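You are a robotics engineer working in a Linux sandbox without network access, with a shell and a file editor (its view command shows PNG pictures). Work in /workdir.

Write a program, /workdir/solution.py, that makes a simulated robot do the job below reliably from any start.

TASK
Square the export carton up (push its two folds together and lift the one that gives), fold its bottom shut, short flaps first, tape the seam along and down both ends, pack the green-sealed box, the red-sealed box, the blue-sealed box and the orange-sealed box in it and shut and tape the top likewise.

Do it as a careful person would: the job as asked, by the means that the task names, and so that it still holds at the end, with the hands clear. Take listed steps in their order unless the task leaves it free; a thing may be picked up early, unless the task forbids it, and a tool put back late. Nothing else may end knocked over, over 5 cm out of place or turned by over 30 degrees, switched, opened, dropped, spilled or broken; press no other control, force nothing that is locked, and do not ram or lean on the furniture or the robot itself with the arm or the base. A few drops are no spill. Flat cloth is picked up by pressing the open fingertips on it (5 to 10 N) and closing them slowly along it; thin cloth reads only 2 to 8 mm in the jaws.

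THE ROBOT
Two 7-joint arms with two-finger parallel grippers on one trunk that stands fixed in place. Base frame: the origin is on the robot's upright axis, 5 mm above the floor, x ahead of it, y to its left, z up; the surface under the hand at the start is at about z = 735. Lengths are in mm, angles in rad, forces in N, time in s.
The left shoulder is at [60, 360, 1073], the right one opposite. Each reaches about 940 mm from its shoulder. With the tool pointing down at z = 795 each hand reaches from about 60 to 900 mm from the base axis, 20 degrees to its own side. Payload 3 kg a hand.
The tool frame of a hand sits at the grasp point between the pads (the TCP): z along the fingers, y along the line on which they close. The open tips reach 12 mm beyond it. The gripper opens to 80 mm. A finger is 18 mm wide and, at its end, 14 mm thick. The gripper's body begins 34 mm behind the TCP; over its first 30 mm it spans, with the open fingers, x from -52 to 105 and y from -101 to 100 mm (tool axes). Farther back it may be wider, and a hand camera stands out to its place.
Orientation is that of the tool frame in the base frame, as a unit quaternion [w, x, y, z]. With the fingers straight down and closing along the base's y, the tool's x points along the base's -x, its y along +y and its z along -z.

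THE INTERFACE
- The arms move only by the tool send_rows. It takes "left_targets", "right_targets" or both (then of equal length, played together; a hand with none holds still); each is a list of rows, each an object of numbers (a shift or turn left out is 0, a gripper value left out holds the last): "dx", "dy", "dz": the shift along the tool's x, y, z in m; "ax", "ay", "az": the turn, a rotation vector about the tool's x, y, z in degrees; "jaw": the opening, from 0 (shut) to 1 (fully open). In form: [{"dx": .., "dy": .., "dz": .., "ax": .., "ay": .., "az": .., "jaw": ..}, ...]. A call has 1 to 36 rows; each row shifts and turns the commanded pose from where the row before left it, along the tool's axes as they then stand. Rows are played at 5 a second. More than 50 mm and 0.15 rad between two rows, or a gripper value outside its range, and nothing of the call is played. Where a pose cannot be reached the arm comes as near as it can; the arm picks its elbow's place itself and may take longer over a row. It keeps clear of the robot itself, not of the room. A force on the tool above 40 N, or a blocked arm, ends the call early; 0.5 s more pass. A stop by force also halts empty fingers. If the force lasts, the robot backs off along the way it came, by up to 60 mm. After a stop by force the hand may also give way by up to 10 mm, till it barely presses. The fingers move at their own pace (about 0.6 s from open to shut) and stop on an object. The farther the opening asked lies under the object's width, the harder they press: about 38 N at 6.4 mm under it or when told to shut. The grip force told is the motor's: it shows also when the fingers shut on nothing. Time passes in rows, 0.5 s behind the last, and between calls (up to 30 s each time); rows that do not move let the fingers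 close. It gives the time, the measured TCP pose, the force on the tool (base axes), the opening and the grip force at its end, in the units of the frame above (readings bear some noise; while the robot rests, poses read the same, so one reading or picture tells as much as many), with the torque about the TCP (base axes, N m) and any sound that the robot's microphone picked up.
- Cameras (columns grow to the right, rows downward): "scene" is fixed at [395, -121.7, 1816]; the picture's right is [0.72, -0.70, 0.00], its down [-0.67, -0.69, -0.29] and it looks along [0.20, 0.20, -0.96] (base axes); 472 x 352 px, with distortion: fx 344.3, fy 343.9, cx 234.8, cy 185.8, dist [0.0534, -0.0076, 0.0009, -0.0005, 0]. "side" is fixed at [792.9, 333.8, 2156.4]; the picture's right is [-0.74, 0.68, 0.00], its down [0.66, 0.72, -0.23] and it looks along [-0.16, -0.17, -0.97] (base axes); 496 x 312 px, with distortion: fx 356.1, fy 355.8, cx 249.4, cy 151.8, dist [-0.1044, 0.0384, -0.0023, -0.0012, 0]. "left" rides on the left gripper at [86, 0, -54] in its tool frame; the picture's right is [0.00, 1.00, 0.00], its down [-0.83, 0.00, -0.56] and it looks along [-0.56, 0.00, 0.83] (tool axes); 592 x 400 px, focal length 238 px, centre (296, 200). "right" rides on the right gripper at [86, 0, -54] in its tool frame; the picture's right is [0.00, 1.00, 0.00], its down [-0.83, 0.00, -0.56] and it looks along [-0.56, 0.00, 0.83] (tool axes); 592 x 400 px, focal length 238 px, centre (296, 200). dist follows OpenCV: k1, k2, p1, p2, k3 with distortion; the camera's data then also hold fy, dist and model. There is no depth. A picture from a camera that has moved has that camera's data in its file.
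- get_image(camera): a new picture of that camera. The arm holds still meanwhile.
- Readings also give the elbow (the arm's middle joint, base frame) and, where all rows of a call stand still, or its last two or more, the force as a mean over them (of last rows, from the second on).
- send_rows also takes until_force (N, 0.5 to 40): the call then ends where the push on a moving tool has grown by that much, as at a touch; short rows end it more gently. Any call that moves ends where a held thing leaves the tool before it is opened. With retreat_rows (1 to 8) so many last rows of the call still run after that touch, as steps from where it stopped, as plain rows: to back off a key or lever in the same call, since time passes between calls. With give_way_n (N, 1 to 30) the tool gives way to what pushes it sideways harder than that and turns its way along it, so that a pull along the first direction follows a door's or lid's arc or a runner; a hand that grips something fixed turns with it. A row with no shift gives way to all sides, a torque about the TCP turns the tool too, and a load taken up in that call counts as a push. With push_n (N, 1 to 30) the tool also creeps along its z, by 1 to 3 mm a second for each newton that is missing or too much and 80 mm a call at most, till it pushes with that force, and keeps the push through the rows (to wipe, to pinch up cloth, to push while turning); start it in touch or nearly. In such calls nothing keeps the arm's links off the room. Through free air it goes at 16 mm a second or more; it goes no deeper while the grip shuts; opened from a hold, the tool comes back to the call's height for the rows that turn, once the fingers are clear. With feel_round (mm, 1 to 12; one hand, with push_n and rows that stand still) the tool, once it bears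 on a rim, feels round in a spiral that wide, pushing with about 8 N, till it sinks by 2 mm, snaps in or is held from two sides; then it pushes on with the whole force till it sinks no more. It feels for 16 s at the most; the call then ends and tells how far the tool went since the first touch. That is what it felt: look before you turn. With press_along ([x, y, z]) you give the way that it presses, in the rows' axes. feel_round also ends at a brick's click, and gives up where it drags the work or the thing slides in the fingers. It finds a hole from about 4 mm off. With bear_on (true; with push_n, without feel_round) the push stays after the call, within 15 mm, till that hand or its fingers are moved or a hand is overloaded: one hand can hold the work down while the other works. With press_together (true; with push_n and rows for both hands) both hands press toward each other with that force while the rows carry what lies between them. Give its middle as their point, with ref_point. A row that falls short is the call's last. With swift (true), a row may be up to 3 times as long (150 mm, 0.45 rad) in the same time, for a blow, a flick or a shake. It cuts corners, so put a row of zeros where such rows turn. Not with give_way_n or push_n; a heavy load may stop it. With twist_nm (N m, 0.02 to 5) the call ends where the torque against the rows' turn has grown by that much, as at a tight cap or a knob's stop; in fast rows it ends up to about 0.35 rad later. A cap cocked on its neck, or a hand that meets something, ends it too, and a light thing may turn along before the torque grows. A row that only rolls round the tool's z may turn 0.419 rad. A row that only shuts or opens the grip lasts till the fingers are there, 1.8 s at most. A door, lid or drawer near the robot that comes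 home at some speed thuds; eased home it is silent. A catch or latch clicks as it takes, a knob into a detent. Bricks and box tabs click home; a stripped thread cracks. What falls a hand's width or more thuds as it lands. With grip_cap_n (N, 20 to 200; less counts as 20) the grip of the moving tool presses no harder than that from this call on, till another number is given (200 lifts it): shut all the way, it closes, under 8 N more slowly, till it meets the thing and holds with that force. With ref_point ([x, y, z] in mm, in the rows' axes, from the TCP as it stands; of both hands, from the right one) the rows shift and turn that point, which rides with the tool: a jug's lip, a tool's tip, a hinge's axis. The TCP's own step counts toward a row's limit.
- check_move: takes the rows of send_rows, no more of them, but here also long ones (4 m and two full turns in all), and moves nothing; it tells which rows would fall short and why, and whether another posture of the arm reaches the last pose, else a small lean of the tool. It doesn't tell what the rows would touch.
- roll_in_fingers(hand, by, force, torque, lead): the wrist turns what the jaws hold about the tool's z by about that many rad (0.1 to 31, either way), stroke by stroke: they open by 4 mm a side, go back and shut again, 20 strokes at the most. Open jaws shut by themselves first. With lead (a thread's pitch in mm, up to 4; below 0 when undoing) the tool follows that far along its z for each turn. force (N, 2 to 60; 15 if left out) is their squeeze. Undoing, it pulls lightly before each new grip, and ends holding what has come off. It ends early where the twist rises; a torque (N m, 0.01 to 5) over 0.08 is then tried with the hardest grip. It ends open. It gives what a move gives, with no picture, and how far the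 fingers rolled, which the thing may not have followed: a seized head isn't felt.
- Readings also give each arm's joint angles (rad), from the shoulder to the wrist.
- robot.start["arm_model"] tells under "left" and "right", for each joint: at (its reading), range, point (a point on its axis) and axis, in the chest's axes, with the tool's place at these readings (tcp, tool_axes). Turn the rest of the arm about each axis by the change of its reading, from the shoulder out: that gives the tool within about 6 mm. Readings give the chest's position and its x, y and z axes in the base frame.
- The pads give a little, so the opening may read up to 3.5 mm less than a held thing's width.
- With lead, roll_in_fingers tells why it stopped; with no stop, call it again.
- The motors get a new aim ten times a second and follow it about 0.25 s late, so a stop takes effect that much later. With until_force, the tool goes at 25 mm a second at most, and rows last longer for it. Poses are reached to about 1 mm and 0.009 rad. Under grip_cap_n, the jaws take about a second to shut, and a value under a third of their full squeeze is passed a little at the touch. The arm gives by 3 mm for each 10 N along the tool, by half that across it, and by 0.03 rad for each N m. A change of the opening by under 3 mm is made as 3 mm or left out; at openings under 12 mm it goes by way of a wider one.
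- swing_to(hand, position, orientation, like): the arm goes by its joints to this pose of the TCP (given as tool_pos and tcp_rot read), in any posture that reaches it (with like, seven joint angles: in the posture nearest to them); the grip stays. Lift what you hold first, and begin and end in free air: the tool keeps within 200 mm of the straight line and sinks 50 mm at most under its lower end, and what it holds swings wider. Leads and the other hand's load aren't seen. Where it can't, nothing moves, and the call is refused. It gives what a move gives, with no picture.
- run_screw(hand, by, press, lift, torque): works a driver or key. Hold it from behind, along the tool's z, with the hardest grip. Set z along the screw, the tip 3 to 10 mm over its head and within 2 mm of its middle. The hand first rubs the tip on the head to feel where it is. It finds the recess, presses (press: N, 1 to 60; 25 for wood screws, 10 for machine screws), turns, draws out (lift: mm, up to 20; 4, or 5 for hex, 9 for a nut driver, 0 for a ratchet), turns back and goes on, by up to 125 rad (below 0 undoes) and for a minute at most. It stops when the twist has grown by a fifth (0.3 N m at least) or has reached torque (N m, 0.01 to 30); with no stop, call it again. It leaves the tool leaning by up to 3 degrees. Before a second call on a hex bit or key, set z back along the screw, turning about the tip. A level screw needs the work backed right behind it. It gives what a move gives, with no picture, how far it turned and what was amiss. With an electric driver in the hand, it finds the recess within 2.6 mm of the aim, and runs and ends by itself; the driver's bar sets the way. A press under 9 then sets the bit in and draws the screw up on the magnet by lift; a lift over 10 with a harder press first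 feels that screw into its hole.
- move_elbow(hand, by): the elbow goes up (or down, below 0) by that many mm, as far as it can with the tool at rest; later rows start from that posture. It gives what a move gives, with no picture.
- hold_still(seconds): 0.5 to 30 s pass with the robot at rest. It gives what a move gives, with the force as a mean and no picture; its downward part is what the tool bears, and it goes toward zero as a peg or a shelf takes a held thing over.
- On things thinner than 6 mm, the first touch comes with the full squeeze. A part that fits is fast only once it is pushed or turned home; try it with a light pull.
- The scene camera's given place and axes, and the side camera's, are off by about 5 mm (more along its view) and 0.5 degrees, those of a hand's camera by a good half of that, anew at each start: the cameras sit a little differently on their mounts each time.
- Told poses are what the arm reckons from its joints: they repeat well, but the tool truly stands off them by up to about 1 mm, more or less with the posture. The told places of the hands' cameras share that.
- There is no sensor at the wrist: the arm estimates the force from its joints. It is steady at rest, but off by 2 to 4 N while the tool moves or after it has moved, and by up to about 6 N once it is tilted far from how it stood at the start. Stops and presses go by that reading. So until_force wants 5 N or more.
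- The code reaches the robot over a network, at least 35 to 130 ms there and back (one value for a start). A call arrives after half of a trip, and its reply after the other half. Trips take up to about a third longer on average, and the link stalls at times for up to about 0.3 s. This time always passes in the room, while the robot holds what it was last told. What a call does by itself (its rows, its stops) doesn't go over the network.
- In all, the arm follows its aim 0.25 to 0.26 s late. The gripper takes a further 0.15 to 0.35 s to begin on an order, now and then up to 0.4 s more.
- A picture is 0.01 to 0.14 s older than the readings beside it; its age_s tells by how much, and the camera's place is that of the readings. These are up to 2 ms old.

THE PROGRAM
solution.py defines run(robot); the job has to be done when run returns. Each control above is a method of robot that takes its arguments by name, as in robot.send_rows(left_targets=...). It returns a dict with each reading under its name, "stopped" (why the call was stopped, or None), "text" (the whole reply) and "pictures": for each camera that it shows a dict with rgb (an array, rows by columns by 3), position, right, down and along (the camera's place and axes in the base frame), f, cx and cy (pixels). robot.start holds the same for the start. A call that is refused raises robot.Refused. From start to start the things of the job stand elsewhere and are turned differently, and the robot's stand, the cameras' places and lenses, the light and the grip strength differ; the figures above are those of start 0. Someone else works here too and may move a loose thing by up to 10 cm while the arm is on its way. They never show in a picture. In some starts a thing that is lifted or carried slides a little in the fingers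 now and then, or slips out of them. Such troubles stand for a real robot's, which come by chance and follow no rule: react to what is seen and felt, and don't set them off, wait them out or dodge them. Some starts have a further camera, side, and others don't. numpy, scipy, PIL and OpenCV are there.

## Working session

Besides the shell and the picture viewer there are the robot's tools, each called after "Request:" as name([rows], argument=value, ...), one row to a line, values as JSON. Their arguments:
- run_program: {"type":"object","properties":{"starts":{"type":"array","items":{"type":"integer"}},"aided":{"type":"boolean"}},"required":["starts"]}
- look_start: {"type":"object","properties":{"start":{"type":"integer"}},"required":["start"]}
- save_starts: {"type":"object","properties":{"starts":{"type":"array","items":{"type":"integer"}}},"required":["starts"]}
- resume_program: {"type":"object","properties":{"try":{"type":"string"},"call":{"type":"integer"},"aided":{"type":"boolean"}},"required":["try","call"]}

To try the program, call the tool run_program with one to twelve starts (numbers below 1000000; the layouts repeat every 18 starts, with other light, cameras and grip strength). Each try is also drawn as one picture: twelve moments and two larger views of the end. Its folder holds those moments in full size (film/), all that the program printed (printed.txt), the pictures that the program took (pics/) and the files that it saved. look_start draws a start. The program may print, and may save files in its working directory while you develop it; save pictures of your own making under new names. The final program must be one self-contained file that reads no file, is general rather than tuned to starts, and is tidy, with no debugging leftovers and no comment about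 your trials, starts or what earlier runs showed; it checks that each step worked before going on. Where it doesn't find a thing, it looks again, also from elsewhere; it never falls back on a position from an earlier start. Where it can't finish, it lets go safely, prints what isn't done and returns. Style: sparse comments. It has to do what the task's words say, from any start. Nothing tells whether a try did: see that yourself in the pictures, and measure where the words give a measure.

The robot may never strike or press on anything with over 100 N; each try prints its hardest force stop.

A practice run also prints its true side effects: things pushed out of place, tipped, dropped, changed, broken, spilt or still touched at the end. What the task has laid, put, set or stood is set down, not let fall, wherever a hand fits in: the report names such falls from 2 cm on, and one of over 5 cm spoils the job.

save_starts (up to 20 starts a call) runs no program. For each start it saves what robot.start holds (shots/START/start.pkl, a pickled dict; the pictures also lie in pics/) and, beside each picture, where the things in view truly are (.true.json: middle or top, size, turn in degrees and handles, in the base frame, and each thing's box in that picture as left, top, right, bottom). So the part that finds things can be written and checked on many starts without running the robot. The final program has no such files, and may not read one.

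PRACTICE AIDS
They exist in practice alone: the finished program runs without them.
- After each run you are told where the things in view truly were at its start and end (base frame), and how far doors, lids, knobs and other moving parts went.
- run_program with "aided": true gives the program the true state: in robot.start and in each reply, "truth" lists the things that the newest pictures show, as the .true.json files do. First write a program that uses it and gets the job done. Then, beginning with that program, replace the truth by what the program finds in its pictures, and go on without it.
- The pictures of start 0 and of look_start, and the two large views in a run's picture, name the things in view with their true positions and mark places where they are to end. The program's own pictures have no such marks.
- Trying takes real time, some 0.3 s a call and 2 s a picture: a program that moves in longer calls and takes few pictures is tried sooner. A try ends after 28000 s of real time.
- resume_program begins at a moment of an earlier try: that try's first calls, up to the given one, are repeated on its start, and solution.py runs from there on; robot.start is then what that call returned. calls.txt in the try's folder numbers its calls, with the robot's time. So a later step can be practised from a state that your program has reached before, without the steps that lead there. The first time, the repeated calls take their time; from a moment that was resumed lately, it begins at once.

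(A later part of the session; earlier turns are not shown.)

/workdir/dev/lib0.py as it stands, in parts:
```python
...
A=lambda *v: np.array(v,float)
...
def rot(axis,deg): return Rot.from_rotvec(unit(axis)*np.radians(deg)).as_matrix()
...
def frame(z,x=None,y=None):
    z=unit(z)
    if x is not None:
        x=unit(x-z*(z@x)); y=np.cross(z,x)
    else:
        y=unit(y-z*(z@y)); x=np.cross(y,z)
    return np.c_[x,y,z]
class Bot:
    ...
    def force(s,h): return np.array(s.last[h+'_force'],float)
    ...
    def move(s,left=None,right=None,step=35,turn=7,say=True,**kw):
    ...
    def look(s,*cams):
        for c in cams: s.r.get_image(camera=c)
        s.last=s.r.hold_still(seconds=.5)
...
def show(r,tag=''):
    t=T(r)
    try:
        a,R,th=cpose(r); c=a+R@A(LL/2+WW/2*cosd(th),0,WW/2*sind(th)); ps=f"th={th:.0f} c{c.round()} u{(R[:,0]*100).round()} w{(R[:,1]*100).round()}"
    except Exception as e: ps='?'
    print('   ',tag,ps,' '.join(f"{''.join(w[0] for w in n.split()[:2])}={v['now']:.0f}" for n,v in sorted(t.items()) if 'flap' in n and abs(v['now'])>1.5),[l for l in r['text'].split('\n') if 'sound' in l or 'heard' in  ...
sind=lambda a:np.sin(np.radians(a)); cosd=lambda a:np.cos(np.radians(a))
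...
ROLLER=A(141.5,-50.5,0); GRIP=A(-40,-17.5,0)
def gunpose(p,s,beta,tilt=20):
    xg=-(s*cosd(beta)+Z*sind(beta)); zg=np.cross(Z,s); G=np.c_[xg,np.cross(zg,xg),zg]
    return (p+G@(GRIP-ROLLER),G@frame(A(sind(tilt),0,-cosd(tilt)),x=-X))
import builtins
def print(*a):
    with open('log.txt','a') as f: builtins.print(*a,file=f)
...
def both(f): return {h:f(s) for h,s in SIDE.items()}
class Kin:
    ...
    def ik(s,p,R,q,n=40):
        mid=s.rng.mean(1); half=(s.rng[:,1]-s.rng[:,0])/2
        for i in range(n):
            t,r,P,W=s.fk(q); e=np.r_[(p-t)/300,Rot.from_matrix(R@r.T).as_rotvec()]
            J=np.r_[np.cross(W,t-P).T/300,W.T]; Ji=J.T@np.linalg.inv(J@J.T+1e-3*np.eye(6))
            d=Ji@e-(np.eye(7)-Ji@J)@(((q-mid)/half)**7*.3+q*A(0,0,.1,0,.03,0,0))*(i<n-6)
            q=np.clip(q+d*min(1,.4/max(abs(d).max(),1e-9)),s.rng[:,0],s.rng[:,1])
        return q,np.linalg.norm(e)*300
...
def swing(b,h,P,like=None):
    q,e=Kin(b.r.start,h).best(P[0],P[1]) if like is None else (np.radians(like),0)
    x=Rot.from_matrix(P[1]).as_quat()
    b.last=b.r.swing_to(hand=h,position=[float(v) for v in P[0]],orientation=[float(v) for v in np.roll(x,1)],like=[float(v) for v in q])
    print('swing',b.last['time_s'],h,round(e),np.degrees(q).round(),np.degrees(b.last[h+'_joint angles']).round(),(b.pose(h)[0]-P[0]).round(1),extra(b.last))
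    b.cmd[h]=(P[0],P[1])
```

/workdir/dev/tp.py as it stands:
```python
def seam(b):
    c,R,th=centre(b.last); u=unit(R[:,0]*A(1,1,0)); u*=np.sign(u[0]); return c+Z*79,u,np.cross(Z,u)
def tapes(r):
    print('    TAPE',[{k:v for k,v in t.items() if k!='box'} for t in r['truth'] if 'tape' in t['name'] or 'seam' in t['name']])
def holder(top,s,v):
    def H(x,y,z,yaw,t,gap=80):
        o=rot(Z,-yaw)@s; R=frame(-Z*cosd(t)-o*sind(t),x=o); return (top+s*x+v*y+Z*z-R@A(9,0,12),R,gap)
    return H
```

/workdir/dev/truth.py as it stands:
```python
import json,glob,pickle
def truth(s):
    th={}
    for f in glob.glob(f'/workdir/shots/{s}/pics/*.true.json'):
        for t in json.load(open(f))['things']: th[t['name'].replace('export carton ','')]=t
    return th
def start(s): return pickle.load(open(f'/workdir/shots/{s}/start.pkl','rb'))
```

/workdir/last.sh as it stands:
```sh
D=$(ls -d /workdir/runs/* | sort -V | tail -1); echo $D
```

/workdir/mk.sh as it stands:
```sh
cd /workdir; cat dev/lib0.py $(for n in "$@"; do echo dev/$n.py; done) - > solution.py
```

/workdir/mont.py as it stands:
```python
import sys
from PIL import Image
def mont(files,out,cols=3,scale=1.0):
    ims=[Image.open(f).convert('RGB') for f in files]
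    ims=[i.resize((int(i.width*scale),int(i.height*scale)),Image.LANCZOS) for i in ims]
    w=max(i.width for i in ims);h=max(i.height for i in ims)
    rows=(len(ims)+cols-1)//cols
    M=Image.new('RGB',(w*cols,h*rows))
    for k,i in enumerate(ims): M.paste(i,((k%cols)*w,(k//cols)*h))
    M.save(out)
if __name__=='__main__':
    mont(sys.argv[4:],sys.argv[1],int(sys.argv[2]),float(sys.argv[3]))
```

Request:
resume_program(try="033_start5", call=107, aided=true)

```text
start 5: the program ran to its end; ended at 341 s after 35 calls; force stops 0; side effects: ship front bottom is still touched; ship gun is still touched; picture: runs/036_start5/film.png
truly, at the start (base frame, mm): green-sealed box middle [642.0, -141.0, 806.0], turned 147.0 degrees; export carton inside top [571.0, 281.0, 817.0], turned -101.0 degrees; red-sealed box middle [608.0, -188.0, 806.0], turned 147.0 degrees; blue-sealed box middle [578.0, -238.0, 806.0], turned 147.0 degrees; orange-sealed box middle [545.0, -285.0, 806.0], turned 147.0 degrees; export carton left wall middle [645.0, 298.0, 747.0], turned to 2.0 degrees (shut 90.0, open 0.0); export carton left bottom flap middle [537.0, 318.0, 747.0], turned to 0.0 degrees (shut 90.0, open 0.0); ribbed foam stand middle [594.0, -214.0, 756.0], turned 147.0 degrees; export carton front bottom flap middle [528.0, 289.0, 741.0], turned to 0.0 degrees (shut 90.0, open 0.0); export carton back wall middle [612.0, 121.0, 750.0], turned to 178.0 degrees (shut 90.0, open 0.0); export carton left top flap middle [753.0, 278.0, 747.0], turned to 0.0 degrees (shut 90.0, open 0.0); export carton back bottom flap middle [500.0, 142.0, 750.0], turned to 0.0 degrees (shut 90.0, open 0.0); export carton front top flap middle [752.0, 248.0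, 741.0], turned to 0.0 degrees (shut 90.0, open 0.0); export carton right wall middle [607.0, 92.0, 743.0], turned to 2.0 degrees (shut 90.0, open 0.0); export carton right bottom flap middle [499.0, 112.0, 743.0], turned to -0.0 degrees (shut 90.0, open 0.0); export carton back top flap middle [724.0, 101.0, 750.0], turned to 0.0 degrees (shut 90.0, open 0.0)
truly, at the end (base frame, mm): export carton middle [456.0, 37.0, 890.0], turned -26.0 degrees; green-sealed box middle [642.0, -141.0, 806.0], turned 147.0 degrees; export carton inside top [490.0, 105.0, 960.0], turned -26.0 degrees; red-sealed box middle [608.0, -188.0, 806.0], turned 147.0 degrees; blue-sealed box middle [578.0, -238.0, 806.0], turned 147.0 degrees; orange-sealed box middle [545.0, -285.0, 806.0], turned 147.0 degrees; export carton front bottom flap middle [473.0, 71.0, 966.0], turned to 90.2 degrees (shut 90.0, open 0.0); red tape gun middle [647.0, 32.0, 1112.0], turned 152.0 degrees; export carton left bottom flap middle [429.0, 136.0, 962.0], turned to 89.9 degrees (shut 90.0, open 0.0); export carton right bottom flap middle [552.0, 75.0, 962.0], turned to 89.9 degrees (shut 90.0, open 0.0); export carton back bottom flap middle [508.0, 140.0, 966.0], turned to 90.0 degrees (shut 90.0, open 0.0); export carton left wall middle [395.0, 153.0, 890.0], turned to 89.7 degrees (shut 90.0, open 0.0); export carton right wall middle [587.0, 58.0, 890.0], turned to 89.7 degrees (shut 90.0, open 0.0); export carton left top flap middle [396.0, 152.0, 781.0], turned to 1.3 degrees (shut 90.0, open 0.0); export carton right top flap middle [586.0, 58.0, 780.0], turned to 0.0 degrees (shut 90.0, open 0.0); ribbed foam stand middle [594.0, -214.0, 756.0], turned 147.0 degrees
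truly, parts that move: export carton left wall turns from 90 (shut) to 0 (open) degrees: 2 at the start, 2 to 89.9 on the way, 89.7 at the end; export carton left bottom flap turns from 90 (shut) to 0 (open) degrees: 0 at the start, 0 to 90.1 on the way, 89.9 at the end; export carton front bottom flap turns from 90 (shut) to 0 (open) degrees: 0 at the start, 0 to 90.3 on the way, 90.2 at the end; export carton back wall turns from 90 (shut) to 0 (open) degrees: 178 at the start, 90.1 to 178 on the way, 90.3 at the end; export carton left top flap turns from 90 (shut) to 0 (open) degrees: 0 at the start, 0 to 1.4 on the way, 1.3 at the end; export carton back bottom flap turns from 90 (shut) to 0 (open) degrees: 0 at the start, 0 to 90.3 on the way, 90 at the end; export carton front top flap turns from 90 (shut) to 0 (open) degrees: 0 at the start, 0 to 2.3 on the way, 2.3 at the end; export carton right wall turns from 90 (shut) to 0 (open) degrees: 2 at the start, 2 to 89.9 on the way, 89.7 at the end
```

```bash
cd /workdir; D=$(bash last.sh); cat $D/log.txt | cut -c1-220; tail -1 $D/calls.txt; tail -5 $D/printed.txt; python3 mont.py v/a.png 3 1 $D/pics/*.png
```

```text
t 280.1 r e[-1  0 -5] F[0 1 0] w79.5 
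t 282.1 r e[0 0 3] F[-2  2 17] w79.2 
t 284.7 l e[-2  0 -1] F[ 0  3 -3] w21.8  heard: rip
    -116 -68 92 [-1.3 -2.8] 21.8
    -116 -68 92 [-1.3 -3. ] 21.8
    -116 -50 92 [-1.7 -6. ] 21.8
t 288.9 l e[-1  0 -1] F[ 0  3 -4] w21.8  heard: rip
    -116 -35 92 [-1.2 -4.4] 21.8
t 290.5 l e[-1  0 -1] F[ 0  3 -5] w21.8  heard: rip
    -116 -20 92 [-1.7 -4.7] 21.8
    -116 -10 92 [-1.3 -6. ] 21.8
    -116 -3 92 [-2.  -4.3] 21.8
t 294.3 l e[-1  0 -1] F[ 2  1 -3] w21.8  heard: rip
    -114 3 92 [ 0.9 -2.7] 21.8
    -110 8 92 [ 1.8 -3.7] 21.8
    -104 11 92 [ 2.  -2.9] 21.8
    -98 10 92 [ 2.3 -2.6] 21.8
    -90 10 92 [ 2.3 -3. ] 21.8
    -70 10 92 [ 1.1 -3.8] 21.8
    -50 10 92 [ 1.8 -3. ] 21.8
    -30 10 92 [ 2.1 -4. ] 21.8
t 307.4 r e[ 0  0 -5] F[0 1 0] w79.5 
     th=90 c[491. 106. 890.] u[ 90. -44.  -0.] w[  -0.   -0. -100.] bb=90 fb=90 lb=90 rb=90 
t 311.0 r e[-1  0 -4] F[0 1 0] w79.5 
     th=90 c[491. 105. 890.] u[ 90. -44.  -0.] w[  -0.   -0. -100.] bb=90 fb=90 ft=2 lb=90 rb=90 
t 314.0 r e[ 0  0 -5] F[-1  2 -2] w79.5 
t 316.0 r e[0 0 3] F[-2  3 16] w79.5 
     th=90 c[491. 105. 890.] u[ 90. -44.  -0.] w[  -0.   -0. -100.] bb=90 fb=90 ft=2 lb=90 rb=90 
t 320.2 l e[1 0 0] F[ 2  2 -4] w21.8  heard: snap
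    0 10 85 [ 1.6 -4. ] 21.8
     th=90 c[491. 105. 890.] u[ 90. -44.  -0.] w[  -0.   -0. -100.] bb=90 fb=90 ft=2 lb=90 rb=90 ['heard: snap']
    30 10 75 [ 1.6 -3.8] 21.8
     th=90 c[491. 105. 890.] u[ 90. -44.  -0.] w[  -0.   -0. -100.] bb=90 fb=90 ft=2 lb=90 rb=90 
    60 10 65 [ 0.6 -4.8] 21.8
     th=90 c[491. 105. 890.] u[ 90. -44.  -0.] w[  -0.   -0. -100.] bb=90 fb=90 ft=2 lb=90 rb=90 
t 334.2 l e[2 2 0] F[ 3  2 -4] w21.8  heard: rip
    85 10 55 [ 1.5 -3.6] 21.8
     th=90 c[491. 105. 890.] u[ 90. -44.  -0.] w[  -0.   -0. -100.] bb=90 fb=90 ft=2 lb=90 rb=90 ['heard: rip']
    100 10 50 [ 1.6 -3.2] 21.8
     th=90 c[491. 106. 890.] u[ 90. -44.  -0.] w[  -0.   -0. -100.] bb=90 fb=90 lb=90 rb=90 
t 339.9 l e[-8  6  3] F[4 2 0] w21.8  heard: rip
    106 9 42 [2.9 0.1] 21.8
SHORT left [ 683.3   13.7 1126.8] [ 694.7    6.8 1122.3] [ 20.6  58.9 -23.4  41.1  89.6 122.  121.2]
    HALT th=90 c[490. 105. 890.] u[ 90. -44.  -0.] w[  -0.   -0. -100.] bb=90 fb=90 ft=2 lb=90 rb=90 
142 341.4 s get_image
```

View /workdir/v/a.png

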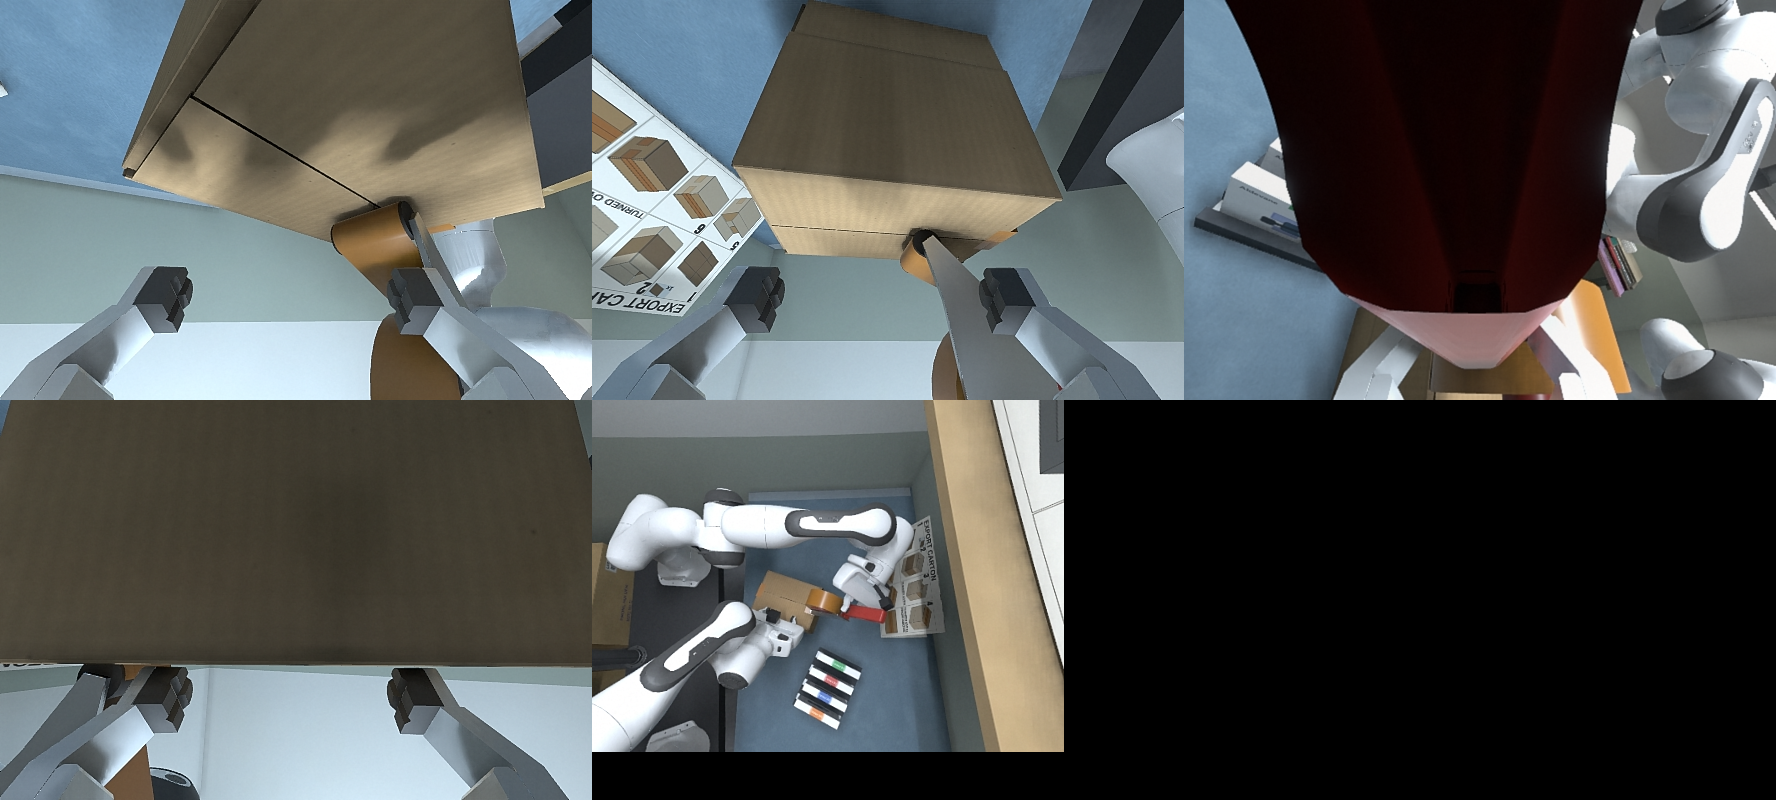

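```bash
cd /workdir; grep -n "316.0" runs/036_start5/calls.txt
bash mk.sh fl tp <<'E'
def main(robot,b):
    top,s,v=seam(b); H=holder(top,s,v)
    Gp=lambda x,z,beta: gunpose(top+s*(x+2)+Z*(z+2),s,beta)
    def G(x,z,beta=92):
        b.move(left=Gp(x,z,beta),step=3,turn=2,say=0); print('   ',x,z,beta,(b.force('left')@np.c_[s,Z]).round(1),b.last['left_gripper_width'],round(np.degrees(b.last['left_joint angles'][6])),round(b.last['left_torque']@v,2))
    p,R=b.cmd['right']
    b.move(right=[(p+Z*60,R),H(55,0,50,45,30)],step=15); b.move(right=H(55,0,-6,45,30),step=8)
    for z in(-80,-50,-10): G(-116,z)
    for x,z in((-116,-3),(-114,2),(-110,6),(-104,7),(-98,7),(-90,7),(-70,6),(-50,6),(-30,6)): G(x,z)
    b.move(right=[H(55,0,40,45,30),H(0,-62,25,90,45)],step=15); b.move(right=[H(0,-62,-6,90,45)],step=5); show(b.last)
    for x,beta in((0,85),(30,80),(60,75),(85,70),(100,65)): G(x,7,beta)
    for x,z in((106,7),(112,3),(115,-2),(116,-10),(116,-20),(116,-30),(116,-40),(116,-50),(116,-60)): G(x,z,62)
    show(b.last)
    for x in (130,150): G(x,-55,66)
    G(150,20,80); G(150,60,90)
    b.move(right=[H(0,-110,80,90,15)],step=15); b.look('right'); show(b.last)
    b.move(left=(b.cmd['left'][0]+v*150-s*100,None))
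    b.move(right=[H(100,-60,70,45,0)],step=15); b.look('right'); show(b.last)
    b.move(right=[H(-100,-60,70,135,0)],step=15); b.look('right'); show(b.last)
E
```

```text
132:132 316.0 s send_rows
```

Request:
resume_program(try="033_start5", call=107, aided=true)

```text
start 5: the program ran to its end; ended at 339 s after 33 calls; force stops 1, the hardest at 41 N; side effects: ship front bottom is still touched; ship gun is still touched; picture: runs/037_start5/film.png
truly, at the start (base frame, mm): green-sealed box middle [642.0, -141.0, 806.0], turned 147.0 degrees; export carton inside top [571.0, 281.0, 817.0], turned -101.0 degrees; red-sealed box middle [608.0, -188.0, 806.0], turned 147.0 degrees; blue-sealed box middle [578.0, -238.0, 806.0], turned 147.0 degrees; orange-sealed box middle [545.0, -285.0, 806.0], turned 147.0 degrees; export carton left wall middle [645.0, 298.0, 747.0], turned to 2.0 degrees (shut 90.0, open 0.0); export carton left bottom flap middle [537.0, 318.0, 747.0], turned to 0.0 degrees (shut 90.0, open 0.0); ribbed foam stand middle [594.0, -214.0, 756.0], turned 147.0 degrees; export carton front bottom flap middle [528.0, 289.0, 741.0], turned to 0.0 degrees (shut 90.0, open 0.0); export carton back wall middle [612.0, 121.0, 750.0], turned to 178.0 degrees (shut 90.0, open 0.0); export carton left top flap middle [753.0, 278.0, 747.0], turned to 0.0 degrees (shut 90.0, open 0.0); export carton back bottom flap middle [500.0, 142.0, 750.0], turned to 0.0 degrees (shut 90.0, open 0.0); export carton front top flap middle [752.0, 248.0, 741.0], turned to 0.0 degrees (shut 90.0, open 0.0); export carton right wall middle [607.0, 92.0, 743.0], turned to 2.0 degrees (shut 90.0, open 0.0); export carton right bottom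 flap middle [499.0, 112.0, 743.0], turned to -0.0 degrees (shut 90.0, open 0.0); export carton back top flap middle [724.0, 101.0, 750.0], turned to 0.0 degrees (shut 90.0, open 0.0)
truly, at the end (base frame, mm): export carton middle [456.0, 35.0, 890.0], turned -26.0 degrees; green-sealed box middle [642.0, -141.0, 806.0], turned 147.0 degrees; export carton inside top [490.0, 104.0, 960.0], turned -26.0 degrees; red-sealed box middle [608.0, -188.0, 806.0], turned 147.0 degrees; blue-sealed box middle [578.0, -238.0, 806.0], turned 147.0 degrees; orange-sealed box middle [545.0, -285.0, 806.0], turned 147.0 degrees; export carton front bottom flap middle [472.0, 69.0, 966.0], turned to 90.3 degrees (shut 90.0, open 0.0); red tape gun middle [621.0, 44.0, 1090.0], turned 153.0 degrees; export carton left bottom flap middle [428.0, 134.0, 962.0], turned to 90.0 degrees (shut 90.0, open 0.0); export carton right bottom flap middle [552.0, 74.0, 959.0], turned to 94.2 degrees (shut 90.0, open 0.0); export carton back bottom flap middle [507.0, 139.0, 966.0], turned to 90.2 degrees (shut 90.0, open 0.0); export carton left wall middle [394.0, 151.0, 890.0], turned to 89.7 degrees (shut 90.0, open 0.0); export carton right wall middle [586.0, 57.0, 890.0], turned to 89.7 degrees (shut 90.0, open 0.0); export carton left top flap middle [395.0, 151.0, 781.0], turned to 1.3 degrees (shut 90.0, open 0.0); export carton right top flap middle [586.0, 57.0, 781.0], turned to 0.0 degrees (shut 90.0, open 0.0); ribbed foam stand middle [594.0, -214.0, 756.0], turned 147.0 degrees
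truly, parts that move: export carton left wall turns from 90 (shut) to 0 (open) degrees: 2 at the start, 2 to 89.9 on the way, 89.7 at the end; export carton left bottom flap turns from 90 (shut) to 0 (open) degrees: 0 at the start, 0 to 90 on the way, 90 at the end; export carton front bottom flap turns from 90 (shut) to 0 (open) degrees: 0 at the start, 0 to 90.3 on the way, 90.3 at the end; export carton back wall turns from 90 (shut) to 0 (open) degrees: 178 at the start, 90.1 to 178 on the way, 90.3 at the end; export carton left top flap turns from 90 (shut) to 0 (open) degrees: 0 at the start, 0 to 1.4 on the way, 1.3 at the end; export carton back bottom flap turns from 90 (shut) to 0 (open) degrees: 0 at the start, 0 to 90.3 on the way, 90.2 at the end; export carton front top flap turns from 90 (shut) to 0 (open) degrees: 0 at the start, 0 to 0 on the way, 0 at the end; export carton right wall turns from 90 (shut) to 0 (open) degrees: 2 at the start, 2 to 89.9 on the way, 89.7 at the end
```

```bash
cd /workdir; D=$(bash last.sh); cat $D/log.txt | cut -c1-220; tail -1 $D/calls.txt; tail -5 $D/printed.txt; python3 mont.py v/a.png 3 1 $D/pics/*.png
```

```text
t 280.1 r e[-1  1 -5] F[0 0 0] w79.5 
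t 282.1 r e[0 0 3] F[-2  2 17] w79.2 
    -116 -80 92 [-1.8 -2. ] 21.8 41 1.08
t 287.7 l e[-1  0 -1] F[-1  3 -6] w21.8  heard: rip
    -116 -50 92 [-2.5 -5.9] 21.8 45 0.93
t 291.1 l e[-1  0 -1] F[ 0  3 -4] w21.8  heard: rip, rip
    -116 -10 92 [-1.8 -4.5] 21.8 50 0.95
t 292.3 l e[-1  0  1] F[ 0  3 -4] w21.8  heard: rip
    -116 -3 92 [-1.1 -3.9] 21.8 51 0.76
    -114 2 92 [ 1.3 -3.8] 21.8 50 0.33
    -110 6 92 [ 1.5 -4.2] 21.8 51 0.36
    -104 7 92 [1.9 1.7] 21.8 51 0.12
    -98 7 92 [2.5 0.6] 21.8 51 0.13
t 297.7 l e[0 1 1] F[2 1 1] w21.8  heard: rip
    -90 7 92 [1.4 0.6] 21.8 51 0.19
t 299.7 l e[1 0 2] F[2 3 4] w21.8  heard: rip
    -70 6 92 [0.9 3.6] 21.8 51 0.06
t 301.7 l e[2 0 2] F[2 2 2] w21.8  heard: rip
    -50 6 92 [0.7 2.3] 21.8 51 0.06
t 303.7 l e[1 0 2] F[2 2 4] w21.8  heard: rip
    -30 6 92 [0.5 4.5] 21.8 52 0.01
t 306.5 r e[-1 -1 -4] F[0 3 0] w79.5 
t 308.5 r e[0 0 4] F[ 1  2 16] w79.5 
     th=90 c[490. 105. 890.] u[ 90. -44.   0.] w[   0.    0. -100.] bb=90 fb=90 lb=90 rb=90 
t 312.7 l e[2 0 1] F[2 2 1] w21.8  heard: rip, rip
    0 7 85 [1.3 0.9] 21.8 61 0.19
t 316.5 l e[2 1 1] F[3 3 0] w21.8  heard: rip
    30 7 80 [ 1.  -0.3] 21.8 67 0.22
t 320.2 l e[2 1 1] F[2 2 0] w21.8  heard: rip, rip
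    60 7 75 [ 1.3 -0.2] 21.8 75 0.32
    85 7 70 [ 1.6 -0.4] 21.8 83 0.24
t 326.4 l e[1 0 2] F[ 2  2 -3] w21.8  heard: rip
    100 7 65 [ 0.5 -2.6] 21.8 91 0.09
    106 7 62 [ 1.  -2.5] 21.8 96 0.08
    112 3 62 [ 0.7 -1.6] 21.8 96 0.05
    115 -2 62 [ 0.2 -1.8] 21.8 96 0.03
    116 -10 62 [ 1.8 -2.6] 21.8 95 -0.18
    116 -20 62 [ 4.2 -2.8] 21.8 94 -0.24
t 334.5 l e[2 0 2] F[ 5  1 -1] w21.8  heard: snap
    116 -30 62 [ 3.9 -1. ] 21.8 94 -0.19
t 335.9 l e[ 2  0 10] F[ 9 -1 16] w21.8  heard: rip, snap
    116 -40 62 [ 8.4 16.4] 21.8 93 0.14
    116 -50 62 [12.  35.9] 21.8 94 0.69
t 338.2 l e[ 4 -1 30] F[5 2 3] w21.8 stopped in row 2 (left hand): the force on the tool passed its limit at 41 N (th
    HALT th=90 c[490. 104. 890.] u[ 90. -44.  -0.] w[  -0.   -0. -100.] bb=90 fb=90 lb=90 rb=94 
140 338.5 s get_image
```

View /workdir/v/a.png

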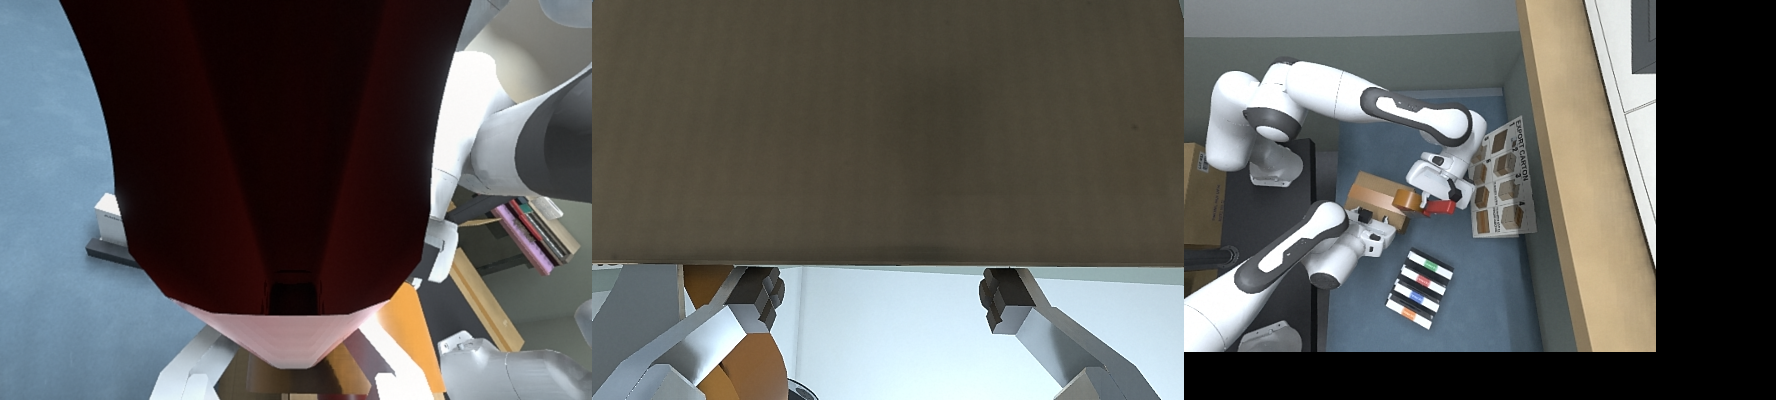

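```bash
cd /workdir; cat > /tmp/k.py <<'E'
import sys; sys.path.insert(0,'/workdir/dev')
from truth import *
exec(open('/workdir/dev/lib0.py').read()); del print
K=Kin(start(5),'left')
for i in range(18):
    t=truth(i); g=t.get('red tape gun'); st=t.get('ribbed foam stand'); lf=t.get('carton leaflet')
    if not g: print(i,'no gun'); continue
    G=rot(Z,g['yaw']); R=G@frame(A(sind(20),0,-cosd(20)),x=X); p=A(*g['centre'])+G@GRIP
    q,e=K.ik(p,R,A(0,0,0,2,0,1,-2.8))
    print(i,g['centre'],g['yaw'],round(e),np.degrees(q).round(),'stand',st and (st['centre'][:2],st['yaw']),'leaf',lf and (lf['centre'][:2],lf['yaw']))
E
python3 /tmp/k.py; cat dev/lay.py | head -30; python3 dev/lay.py; ls -t v | head -2
```

```text
0 [667.0, 492.0, 764.0] 3.0 0 [ -22.   37.    5.  128.  -33.   -4. -162.] stand ([649.0, -178.0], 87.0) leaf None
1 no gun
2 no gun
3 [629.0, 495.0, 777.0] 15.0 0 [  -8.   31.   -7.  136.  -21.   -8. -157.] stand ([732.0, -169.0], -39.0) leaf None
4 no gun
5 no gun
6 [819.0, 391.0, 772.0] -1.0 0 [ -12.   50.   10.   98.  -23.   13. -167.] stand None leaf None
7 [573.0, 388.0, 777.0] 17.0 0 [  22.   28.  -21.  148.  -10.  -14. -148.] stand ([599.0, -260.0], 103.0) leaf None
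8 no gun
9 no gun
10 no gun
11 no gun
12 no gun
13 [791.0, 467.0, 762.0] 18.0 0 [  -6.   48.   -1.  102.  -16.   11. -153.] stand ([594.0, -140.0], 15.0) leaf None
14 no gun
15 [762.0, 443.0, 778.0] 3.0 0 [ -17.   43.    9.  111.  -25.    7. -164.] stand ([565.0, -239.0], 180.0) leaf None
16 no gun
17 no gun
import sys; sys.path.insert(0,'/workdir/dev')
from truth import *; from cam import *
import numpy as np, cv2, glob
tiles=[]
for s in range(18):
    t=truth(s)
    z0=t['ribbed foam stand']['foot_top_z'][0] if 'ribbed foam stand' in t else 740
    best=None
    for n in('scene','side'):
        f=f'/workdir/shots/{s}/pics/000_{n}.png'
        try: c=load(f)
        except: continue
        if best is None or c['along'][2]<best['along'][2]: best=c
    sc=.25
    im=rect(best,[0,0,z0],[0,-1,0],[1,0,0],(-850,650),(150,1150),s=sc,grid=0).copy()
    P=lambda p:(int((850-p[1])*sc),int((1150-p[0])*sc))
    def box(c,sz,yaw,col):
        a=np.radians(yaw);u=np.array([np.cos(a),np.sin(a)]);w=np.array([-u[1],u[0]])
        cv2.polylines(im,[np.array([P(np.array(c[:2])+i*u*sz[0]/2+j*w*sz[1]/2) for i,j in((1,1),(1,-1),(-1,-1),(-1,1))])],True,col,1)
    for k,v in t.items():
        if 'size' in v and 'centre' in v: box(v['centre'],v['size'],v['yaw'],(255,0,255))
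    v=t['inside'];a=np.radians(v['yaw']);u=np.array([np.cos(a),np.sin(a)])
    box(np.array(v['top'][:2])+u*75,(359,301),v['yaw'],(0,255,0)); cv2.circle(im,P(np.array(v['top'][:2])-u*105),3,(255,0,0),-1)
    for y in(-360,360): cv2.circle(im,P((160,y)),4,(0,0,255),-1)
    cv2.drawMarker(im,P((500,0)),(255,255,0),0,8)
    cv2.putText(im,str(s),(3,18),0,.6,(255,255,0),2); tiles.append(im)
M=np.vstack([np.hstack(tiles[i:i+4]+[np.zeros_like(tiles[0])]*(4-len(tiles[i:i+4]))) for i in range(0,18,4)])
cv2.imwrite('/workdir/v/a.png',M[...,::-1])
a.png
b.png
```

View /workdir/v/a.png

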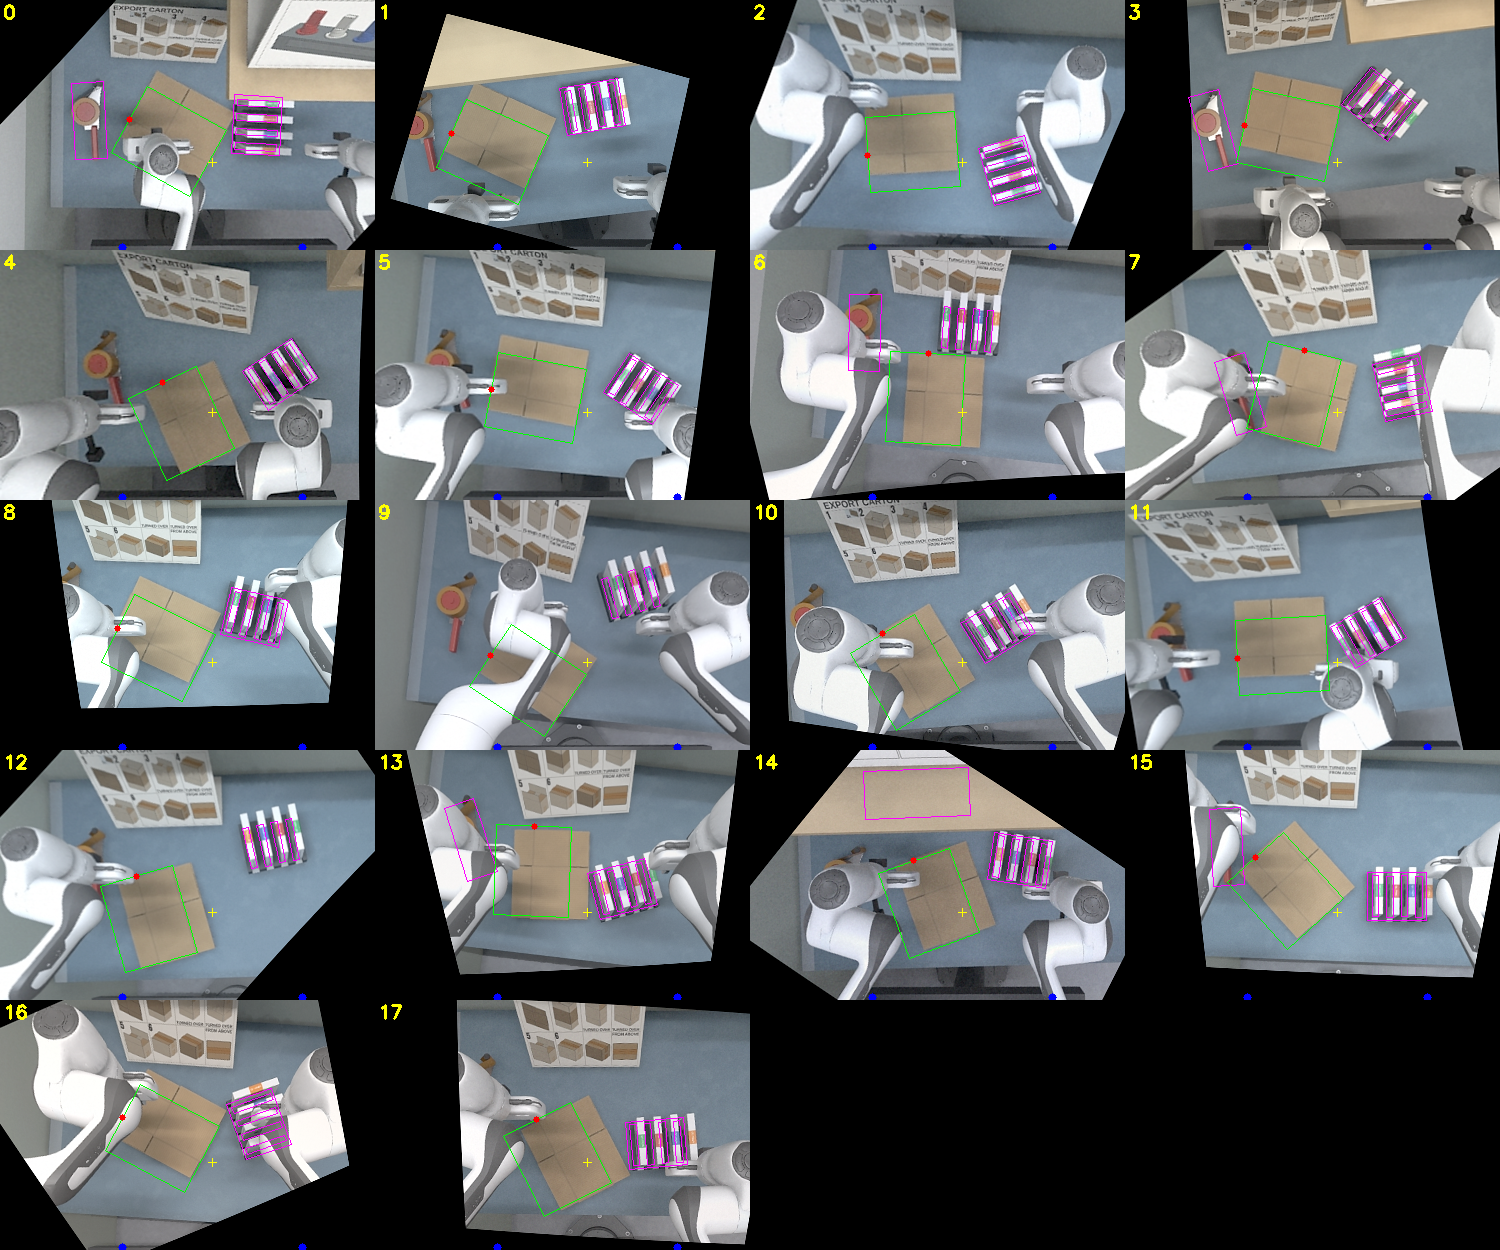

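```bash
cd /workdir; sed -i 's/G@frame(A(sind(tilt),0,-cosd(tilt)),x=-X))/G@frame(A(sind(tilt),0,-cosd(tilt)),x=X))/; s/def gunpose(p,s,beta,tilt=20)/def gunpose(p,s,beta,tilt=16)/' dev/lib0.py
bash mk.sh fl tp <<'E'
def main(robot,b):
    top,s,v=seam(b); z0=739.3; H=holder(top,s,v)
    b.move(**both(lambda k:[(top+Z*140+k*Y*200,None)]))
    G0=rot(Z,20); g=A(657,533,z0+29); tilt=16
    R=G0@frame(A(sind(tilt),0,-cosd(tilt)),x=X); p=g+G0@GRIP
    swing(b,'left',(p+300*Z-Y*80,R))
    b.move(left=[(p+120*Z,R,50)],right=H(55,0,80,45,30)); b.move(left=(p,R),right=H(55,0,-6,45,30),step=10)
    b.move(left=(p,R,0),grip_cap_n=200)
    b.move(left=(p+100*Z,R),step=10); b.look('left'); tapes(b.last)
    Gp=lambda x,z,beta: gunpose(top+s*(x+2)+Z*(z+2),s,beta)
    way=[(p+100*Z,R),(p+300*Z-Y*60,R),(A(450,350,1150),Gp(0,0,90)[1])]
    b.move(left=way+[Gp(-160,30,90),Gp(-130,-70,92)],step=25,turn=5); print(np.degrees(b.last['left_joint angles']),b.last['left_elbow'])
    b.look('left','side'); tapes(b.last)
    def G(x,z,beta=92):
        b.move(left=Gp(x,z,beta),step=3,turn=2,say=0); print('   ',x,z,beta,(b.force('left')@np.c_[s,Z]).round(1),b.last['left_gripper_width'],round(np.degrees(b.last['left_joint angles'][6])),round(b.last['left_torque']@v,2))
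    for z in(-70,-40,-10): G(-116,z)
    for x,z in((-116,-3),(-114,2),(-110,6),(-104,7),(-70,7)): G(x,z)
    b.move(right=[H(55,0,40,45,30),H(0,-62,25,90,45)],step=15); b.move(right=[H(0,-62,-6,90,45)],step=5); show(b.last)
    for x,beta in((-30,80),(30,60),(60,50),(85,42),(100,42)): G(x,7,beta)
    for x,z in((106,6),(112,2),(114,-3),(115,-10),(115,-25),(115,-40),(115,-55),(115,-68)): G(x,z,42)
    show(b.last); print(np.degrees(b.last['left_joint angles']),b.last['left_elbow'])
    for beta in (48,54,60): G(116+max(0,beta-53)*.4,-68,beta)
    G(150,-55,60)
    b.move(left=[Gp(150,20,70),Gp(100,60,90)],right=[H(0,-110,80,90,15)],step=15); b.look('right'); show(b.last)
    b.move(left=way[::-1],step=25,turn=5); b.move(left=(p,R),step=8); b.move(left=[(p,R,50)]*4+[(p+Z*150,R)]); b.look('left'); tapes(b.last)
    b.move(right=[H(120,-60,50,45,0)],step=15); b.look('right'); show(b.last)
    b.move(right=[H(-120,-60,50,135,0)],step=15); b.look('right'); show(b.last)
E
```

```text
(no output)
```

Request:
resume_program(try="032_start5", call=90, aided=true)

```text
start 5: the program ran to its end; ended at 369 s after 56 calls; force stops 0; side effects: none; picture: runs/038_start5/film.png
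truly, at the start (base frame, mm): green-sealed box middle [642.0, -141.0, 806.0], turned 147.0 degrees; export carton inside top [571.0, 281.0, 817.0], turned -101.0 degrees; red-sealed box middle [608.0, -188.0, 806.0], turned 147.0 degrees; blue-sealed box middle [578.0, -238.0, 806.0], turned 147.0 degrees; orange-sealed box middle [545.0, -285.0, 806.0], turned 147.0 degrees; export carton left wall middle [645.0, 298.0, 747.0], turned to 2.0 degrees (shut 90.0, open 0.0); export carton left bottom flap middle [537.0, 318.0, 747.0], turned to 0.0 degrees (shut 90.0, open 0.0); ribbed foam stand middle [594.0, -214.0, 756.0], turned 147.0 degrees; export carton front bottom flap middle [528.0, 289.0, 741.0], turned to 0.0 degrees (shut 90.0, open 0.0); export carton back wall middle [612.0, 121.0, 750.0], turned to 178.0 degrees (shut 90.0, open 0.0); export carton left top flap middle [753.0, 278.0, 747.0], turned to 0.0 degrees (shut 90.0, open 0.0); export carton back bottom flap middle [500.0, 142.0, 750.0], turned to 0.0 degrees (shut 90.0, open 0.0); export carton front top flap middle [752.0, 248.0, 741.0], turned to 0.0 degrees (shut 90.0, open 0.0); export carton right wall middle [607.0, 92.0, 743.0], turned to 2.0 degrees (shut 90.0, open 0.0); export carton right bottom flap middle [499.0, 112.0, 743.0], turned to -0.0 degrees (shut 90.0, open 0.0); export carton back top flap middle [724.0, 101.0, 750.0], turned to 0.0 degrees (shut 90.0, open 0.0)
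truly, at the end (base frame, mm): export carton middle [455.0, 36.0, 890.0], turned -25.0 degrees; green-sealed box middle [642.0, -141.0, 806.0], turned 147.0 degrees; export carton inside top [488.0, 106.0, 960.0], turned -25.0 degrees; red-sealed box middle [608.0, -188.0, 806.0], turned 147.0 degrees; blue-sealed box middle [578.0, -238.0, 806.0], turned 147.0 degrees; orange-sealed box middle [545.0, -285.0, 806.0], turned 147.0 degrees; export carton left bottom flap middle [426.0, 135.0, 962.0], turned to 90.0 degrees (shut 90.0, open 0.0); export carton front bottom flap middle [471.0, 71.0, 966.0], turned to 90.3 degrees (shut 90.0, open 0.0); export carton left wall middle [391.0, 151.0, 890.0], turned to 89.8 degrees (shut 90.0, open 0.0); export carton back bottom flap middle [505.0, 141.0, 966.0], turned to 90.3 degrees (shut 90.0, open 0.0); red tape gun middle [655.0, 532.0, 768.0], turned 20.0 degrees; export carton right bottom flap middle [550.0, 77.0, 962.0], turned to 90.0 degrees (shut 90.0, open 0.0); export carton back wall middle [521.0, 175.0, 890.0], turned to 90.2 degrees (shut 90.0, open 0.0); export carton left top flap middle [392.0, 151.0, 781.0], turned to 1.3 degrees (shut 90.0, open 0.0); export carton right wall middle [585.0, 60.0, 890.0], turned to 89.8 degrees (shut 90.0, open 0.0); export carton front top flap middle [455.0, 37.0, 777.0], turned to 1.6 degrees (shut 90.0, open 0.0)
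truly, parts that move: export carton left wall turns from 90 (shut) to 0 (open) degrees: 2 at the start, 2 to 89.9 on the way, 89.8 at the end; export carton left bottom flap turns from 90 (shut) to 0 (open) degrees: 0 at the start, 0 to 90 on the way, 90 at the end; export carton front bottom flap turns from 90 (shut) to 0 (open) degrees: 0 at the start, 0 to 90.3 on the way, 90.3 at the end; export carton back wall turns from 90 (shut) to 0 (open) degrees: 178 at the start, 90.1 to 178 on the way, 90.2 at the end; export carton left top flap turns from 90 (shut) to 0 (open) degrees: 0 at the start, 0 to 1.4 on the way, 1.3 at the end; export carton back bottom flap turns from 90 (shut) to 0 (open) degrees: 0 at the start, 0 to 90.3 on the way, 90.3 at the end; export carton front top flap turns from 90 (shut) to 0 (open) degrees: 0 at the start, 0 to 1.6 on the way, 1.6 at the end; export carton right wall turns from 90 (shut) to 0 (open) degrees: 2 at the start, 2 to 89.9 on the way, 89.8 at the end
```

```bash
cd /workdir; D=$(bash last.sh); cat $D/log.txt | cut -c1-220; tail -1 $D/calls.txt; tail -5 $D/printed.txt; python3 mont.py v/a.png 4 .75 $D/pics/*.png
```

```text
t 248.8 l e[-1  0  0] F[0 0 1] w60.3 | r e[-1  0  0] F[-1  2  0] w59.6 
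swing 250.6 left 0 [  -4.   -3.   -1.  127.   -6.   40. -161.] [  -2.   -3.   -4.  128.   -6.   40. -162.] [-0.4 -0.4  0.2] []
t 252.6 l e[0 0 0] F[0 1 1] w50.3 | r e[0 1 0] F[-2  1  3] w79.5 
t 255.6 l e[ 0 -1  0] F[ 2  0 -1] w50.3 | r e[0 0 4] F[-1  0 12] w79.2 
t 257.5 l e[ 0 -1  0] F[ 2 -1  0] w21.8 
t 260.1 l e[0 0 0] F[ 0  0 -4] w21.8 
    TAPE [{'name': 'red tape gun', 'centre': [657.0, 533.0, 868.0], 'size': [307.0, 125.0, 58.0], 'yaw': 20.0, 'tilt': 0, 'foot_top_z': [838.0, 897.0], 'handles': [[575.0, 485.0, 868.0]]}]
t 269.2 l e[ 0 -1  0] F[ 4  4 -4] w21.8 
t 271.6 l e[-1 -1  0] F[ 3  2 -3] w21.8 
[  -1.5  -20.2   -0.2  152.3   59.4   98.5 -140. ] [27.9, 358.9, 1397.9]
    TAPE [{'name': 'red tape gun', 'centre': [327.0, 188.0, 1041.0], 'size': [307.0, 125.0, 58.0], 'yaw': -28.0, 'tilt': 90, 'foot_top_z': [886.0, 1197.0], 'handles': [[340.0, 181.0, 1135.0]]}]
t 274.5 l e[-1  0  0] F[-2  3 -3] w21.8  heard: rip
    -116 -70 92 [-3.5 -3.3] 21.8 -138 0.97
t 277.1 l e[-1  0  0] F[ 1  3 -5] w21.8  heard: rip
    -116 -40 92 [-0.4 -5.1] 21.8 -135 0.97
t 279.7 l e[-1  0  0] F[ 1  4 -6] w21.8  heard: rip
    -116 -10 92 [-1.1 -5.8] 21.8 -131 0.93
    -116 -3 92 [-2.8 -3.5] 21.8 -130 0.96
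t 281.9 l e[ 0 -1  1] F[ 1  1 -2] w21.8  heard: rip
    -114 2 92 [ 0.2 -1.9] 21.8 -130 0.37
    -110 6 92 [ 0.1 -3.1] 21.8 -130 0.47
    -104 7 92 [1.4 0.6] 21.8 -130 0.07
t 287.2 l e[ 0 -1  2] F[ 2  2 -1] w21.8  heard: rip, rip
    -70 7 92 [ 0.9 -1.4] 21.8 -130 0.15
t 290.1 r e[-1  0  0] F[-1  2 -1] w79.5 
t 292.1 r e[-1  1  4] F[-2  2  7] w79.5 
     th=90 c[491. 106. 890.] u[ 90. -44.   0.] w[  -0.   -0. -100.] bb=90 fb=90 lb=90 rb=90 
t 298.1 l e[0 0 2] F[2 1 5] w21.8  heard: rip, rip
    -30 7 80 [1.5 4.6] 21.8 -116 0.42
t 305.9 l e[0 0 2] F[2 2 6] w21.8  heard: rip, rip, rip
    30 7 60 [0.5 0.6] 21.8 -90 0.41
t 312.5 l e[0 0 1] F[2 2 0] w21.8  heard: rip, rip
    60 7 50 [1.2 0.4] 21.8 -76 0.43
t 316.5 l e[0 0 0] F[3 2 0] w21.8  heard: rip
    85 7 42 [ 1.4 -0.1] 21.8 -62 0.39
t 318.1 l e[-1  0  0] F[2 2 1] w21.8  heard: rip
    100 7 42 [1.  0.9] 21.8 -58 0.48
    106 6 42 [4.2 2.7] 21.8 -57 0.46
    112 2 42 [3.1 0.5] 21.8 -55 0.18
t 321.5 l e[1 0 1] F[ 9 -2  0] w21.8  heard: rip
    114 -3 42 [8.4 0. ] 21.8 -56 -0.54
    115 -10 42 [ 5.9 -2.4] 21.8 -57 -0.5
    115 -25 42 [ 5. -3.] 21.8 -58 -0.5
t 325.9 l e[ 1  0 -1] F[ 5  1 -4] w21.8  heard: rip
    115 -40 42 [ 4.6 -3.6] 21.8 -60 -0.47
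    115 -55 42 [ 5.3 -3.4] 21.8 -61 -0.38
t 329.1 l e[ 0 -1 -1] F[ 5  1 -3] w21.8  heard: rip
    115 -68 42 [ 3.9 -2.7] 21.8 -63 -0.49
     th=90 c[491. 106. 890.] u[ 90. -44.  -0.] w[   0.    0. -100.] bb=90 fb=90 lb=90 rb=90 ['heard: rip']
[  8.8  63.5   8.6  42.3  64.4 109.1 -62.5] [374.0, 299.1, 1141.0]
t 331.1 l e[0 0 0] F[ 4  0 -3] w21.8  heard: snap
    116.0 -68 48 [ 3.9 -3.4] 21.8 -73 -0.33
    116.4 -68 54 [13.   2.1] 21.8 -81 -0.44
    118.8 -68 60 [16.  6.] 22.2 -89 -0.7
    150 -55 60 [ 1.3 -4.7] 22.2 -83 0.08
t 341.9 l e[-1 -2  1] F[ 4  2 -4] w21.8 | r e[0 0 0] F[ 0  0 -1] w79.5 
     th=90 c[488. 105. 890.] u[ 91. -43.  -0.] w[  -0.   -0. -100.] bb=90 fb=90 ft=2 lb=90 rb=90 
t 351.2 l e[-3 -1  1] F[-1  0 -5] w21.8 
t 353.1 l e[-3  0  2] F[ 1  0 -3] w21.8 
t 356.3 l e[-3  0  2] F[-1  0 -3] w21.8 
t 359.1 l e[-3  0  2] F[ 0  1 -1] w50.0 
    TAPE [{'name': 'red tape gun', 'centre': [655.0, 532.0, 768.0], 'size': [307.0, 125.0, 58.0], 'yaw': 20.0, 'tilt': 0, 'foot_top_z': [739.0, 797.0], 'handles': [[573.0, 484.0, 768.0]]}]
t 362.7 r e[0 0 0] F[-1  2  2] w79.5 
     th=90 c[488. 105. 890.] u[ 91. -42.   0.] w[   0.   -0. -100.] bb=90 fb=90 ft=2 lb=90 rb=90 
t 367.7 r e[0 0 0] F[0 0 2] w79.5 
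     th=90 c[488. 105. 890.] u[ 91. -42.  -0.] w[  -1.   -0. -100.] bb=90 fb=90 ft=2 lb=90 rb=90 
146 369.0 s hold_still
```

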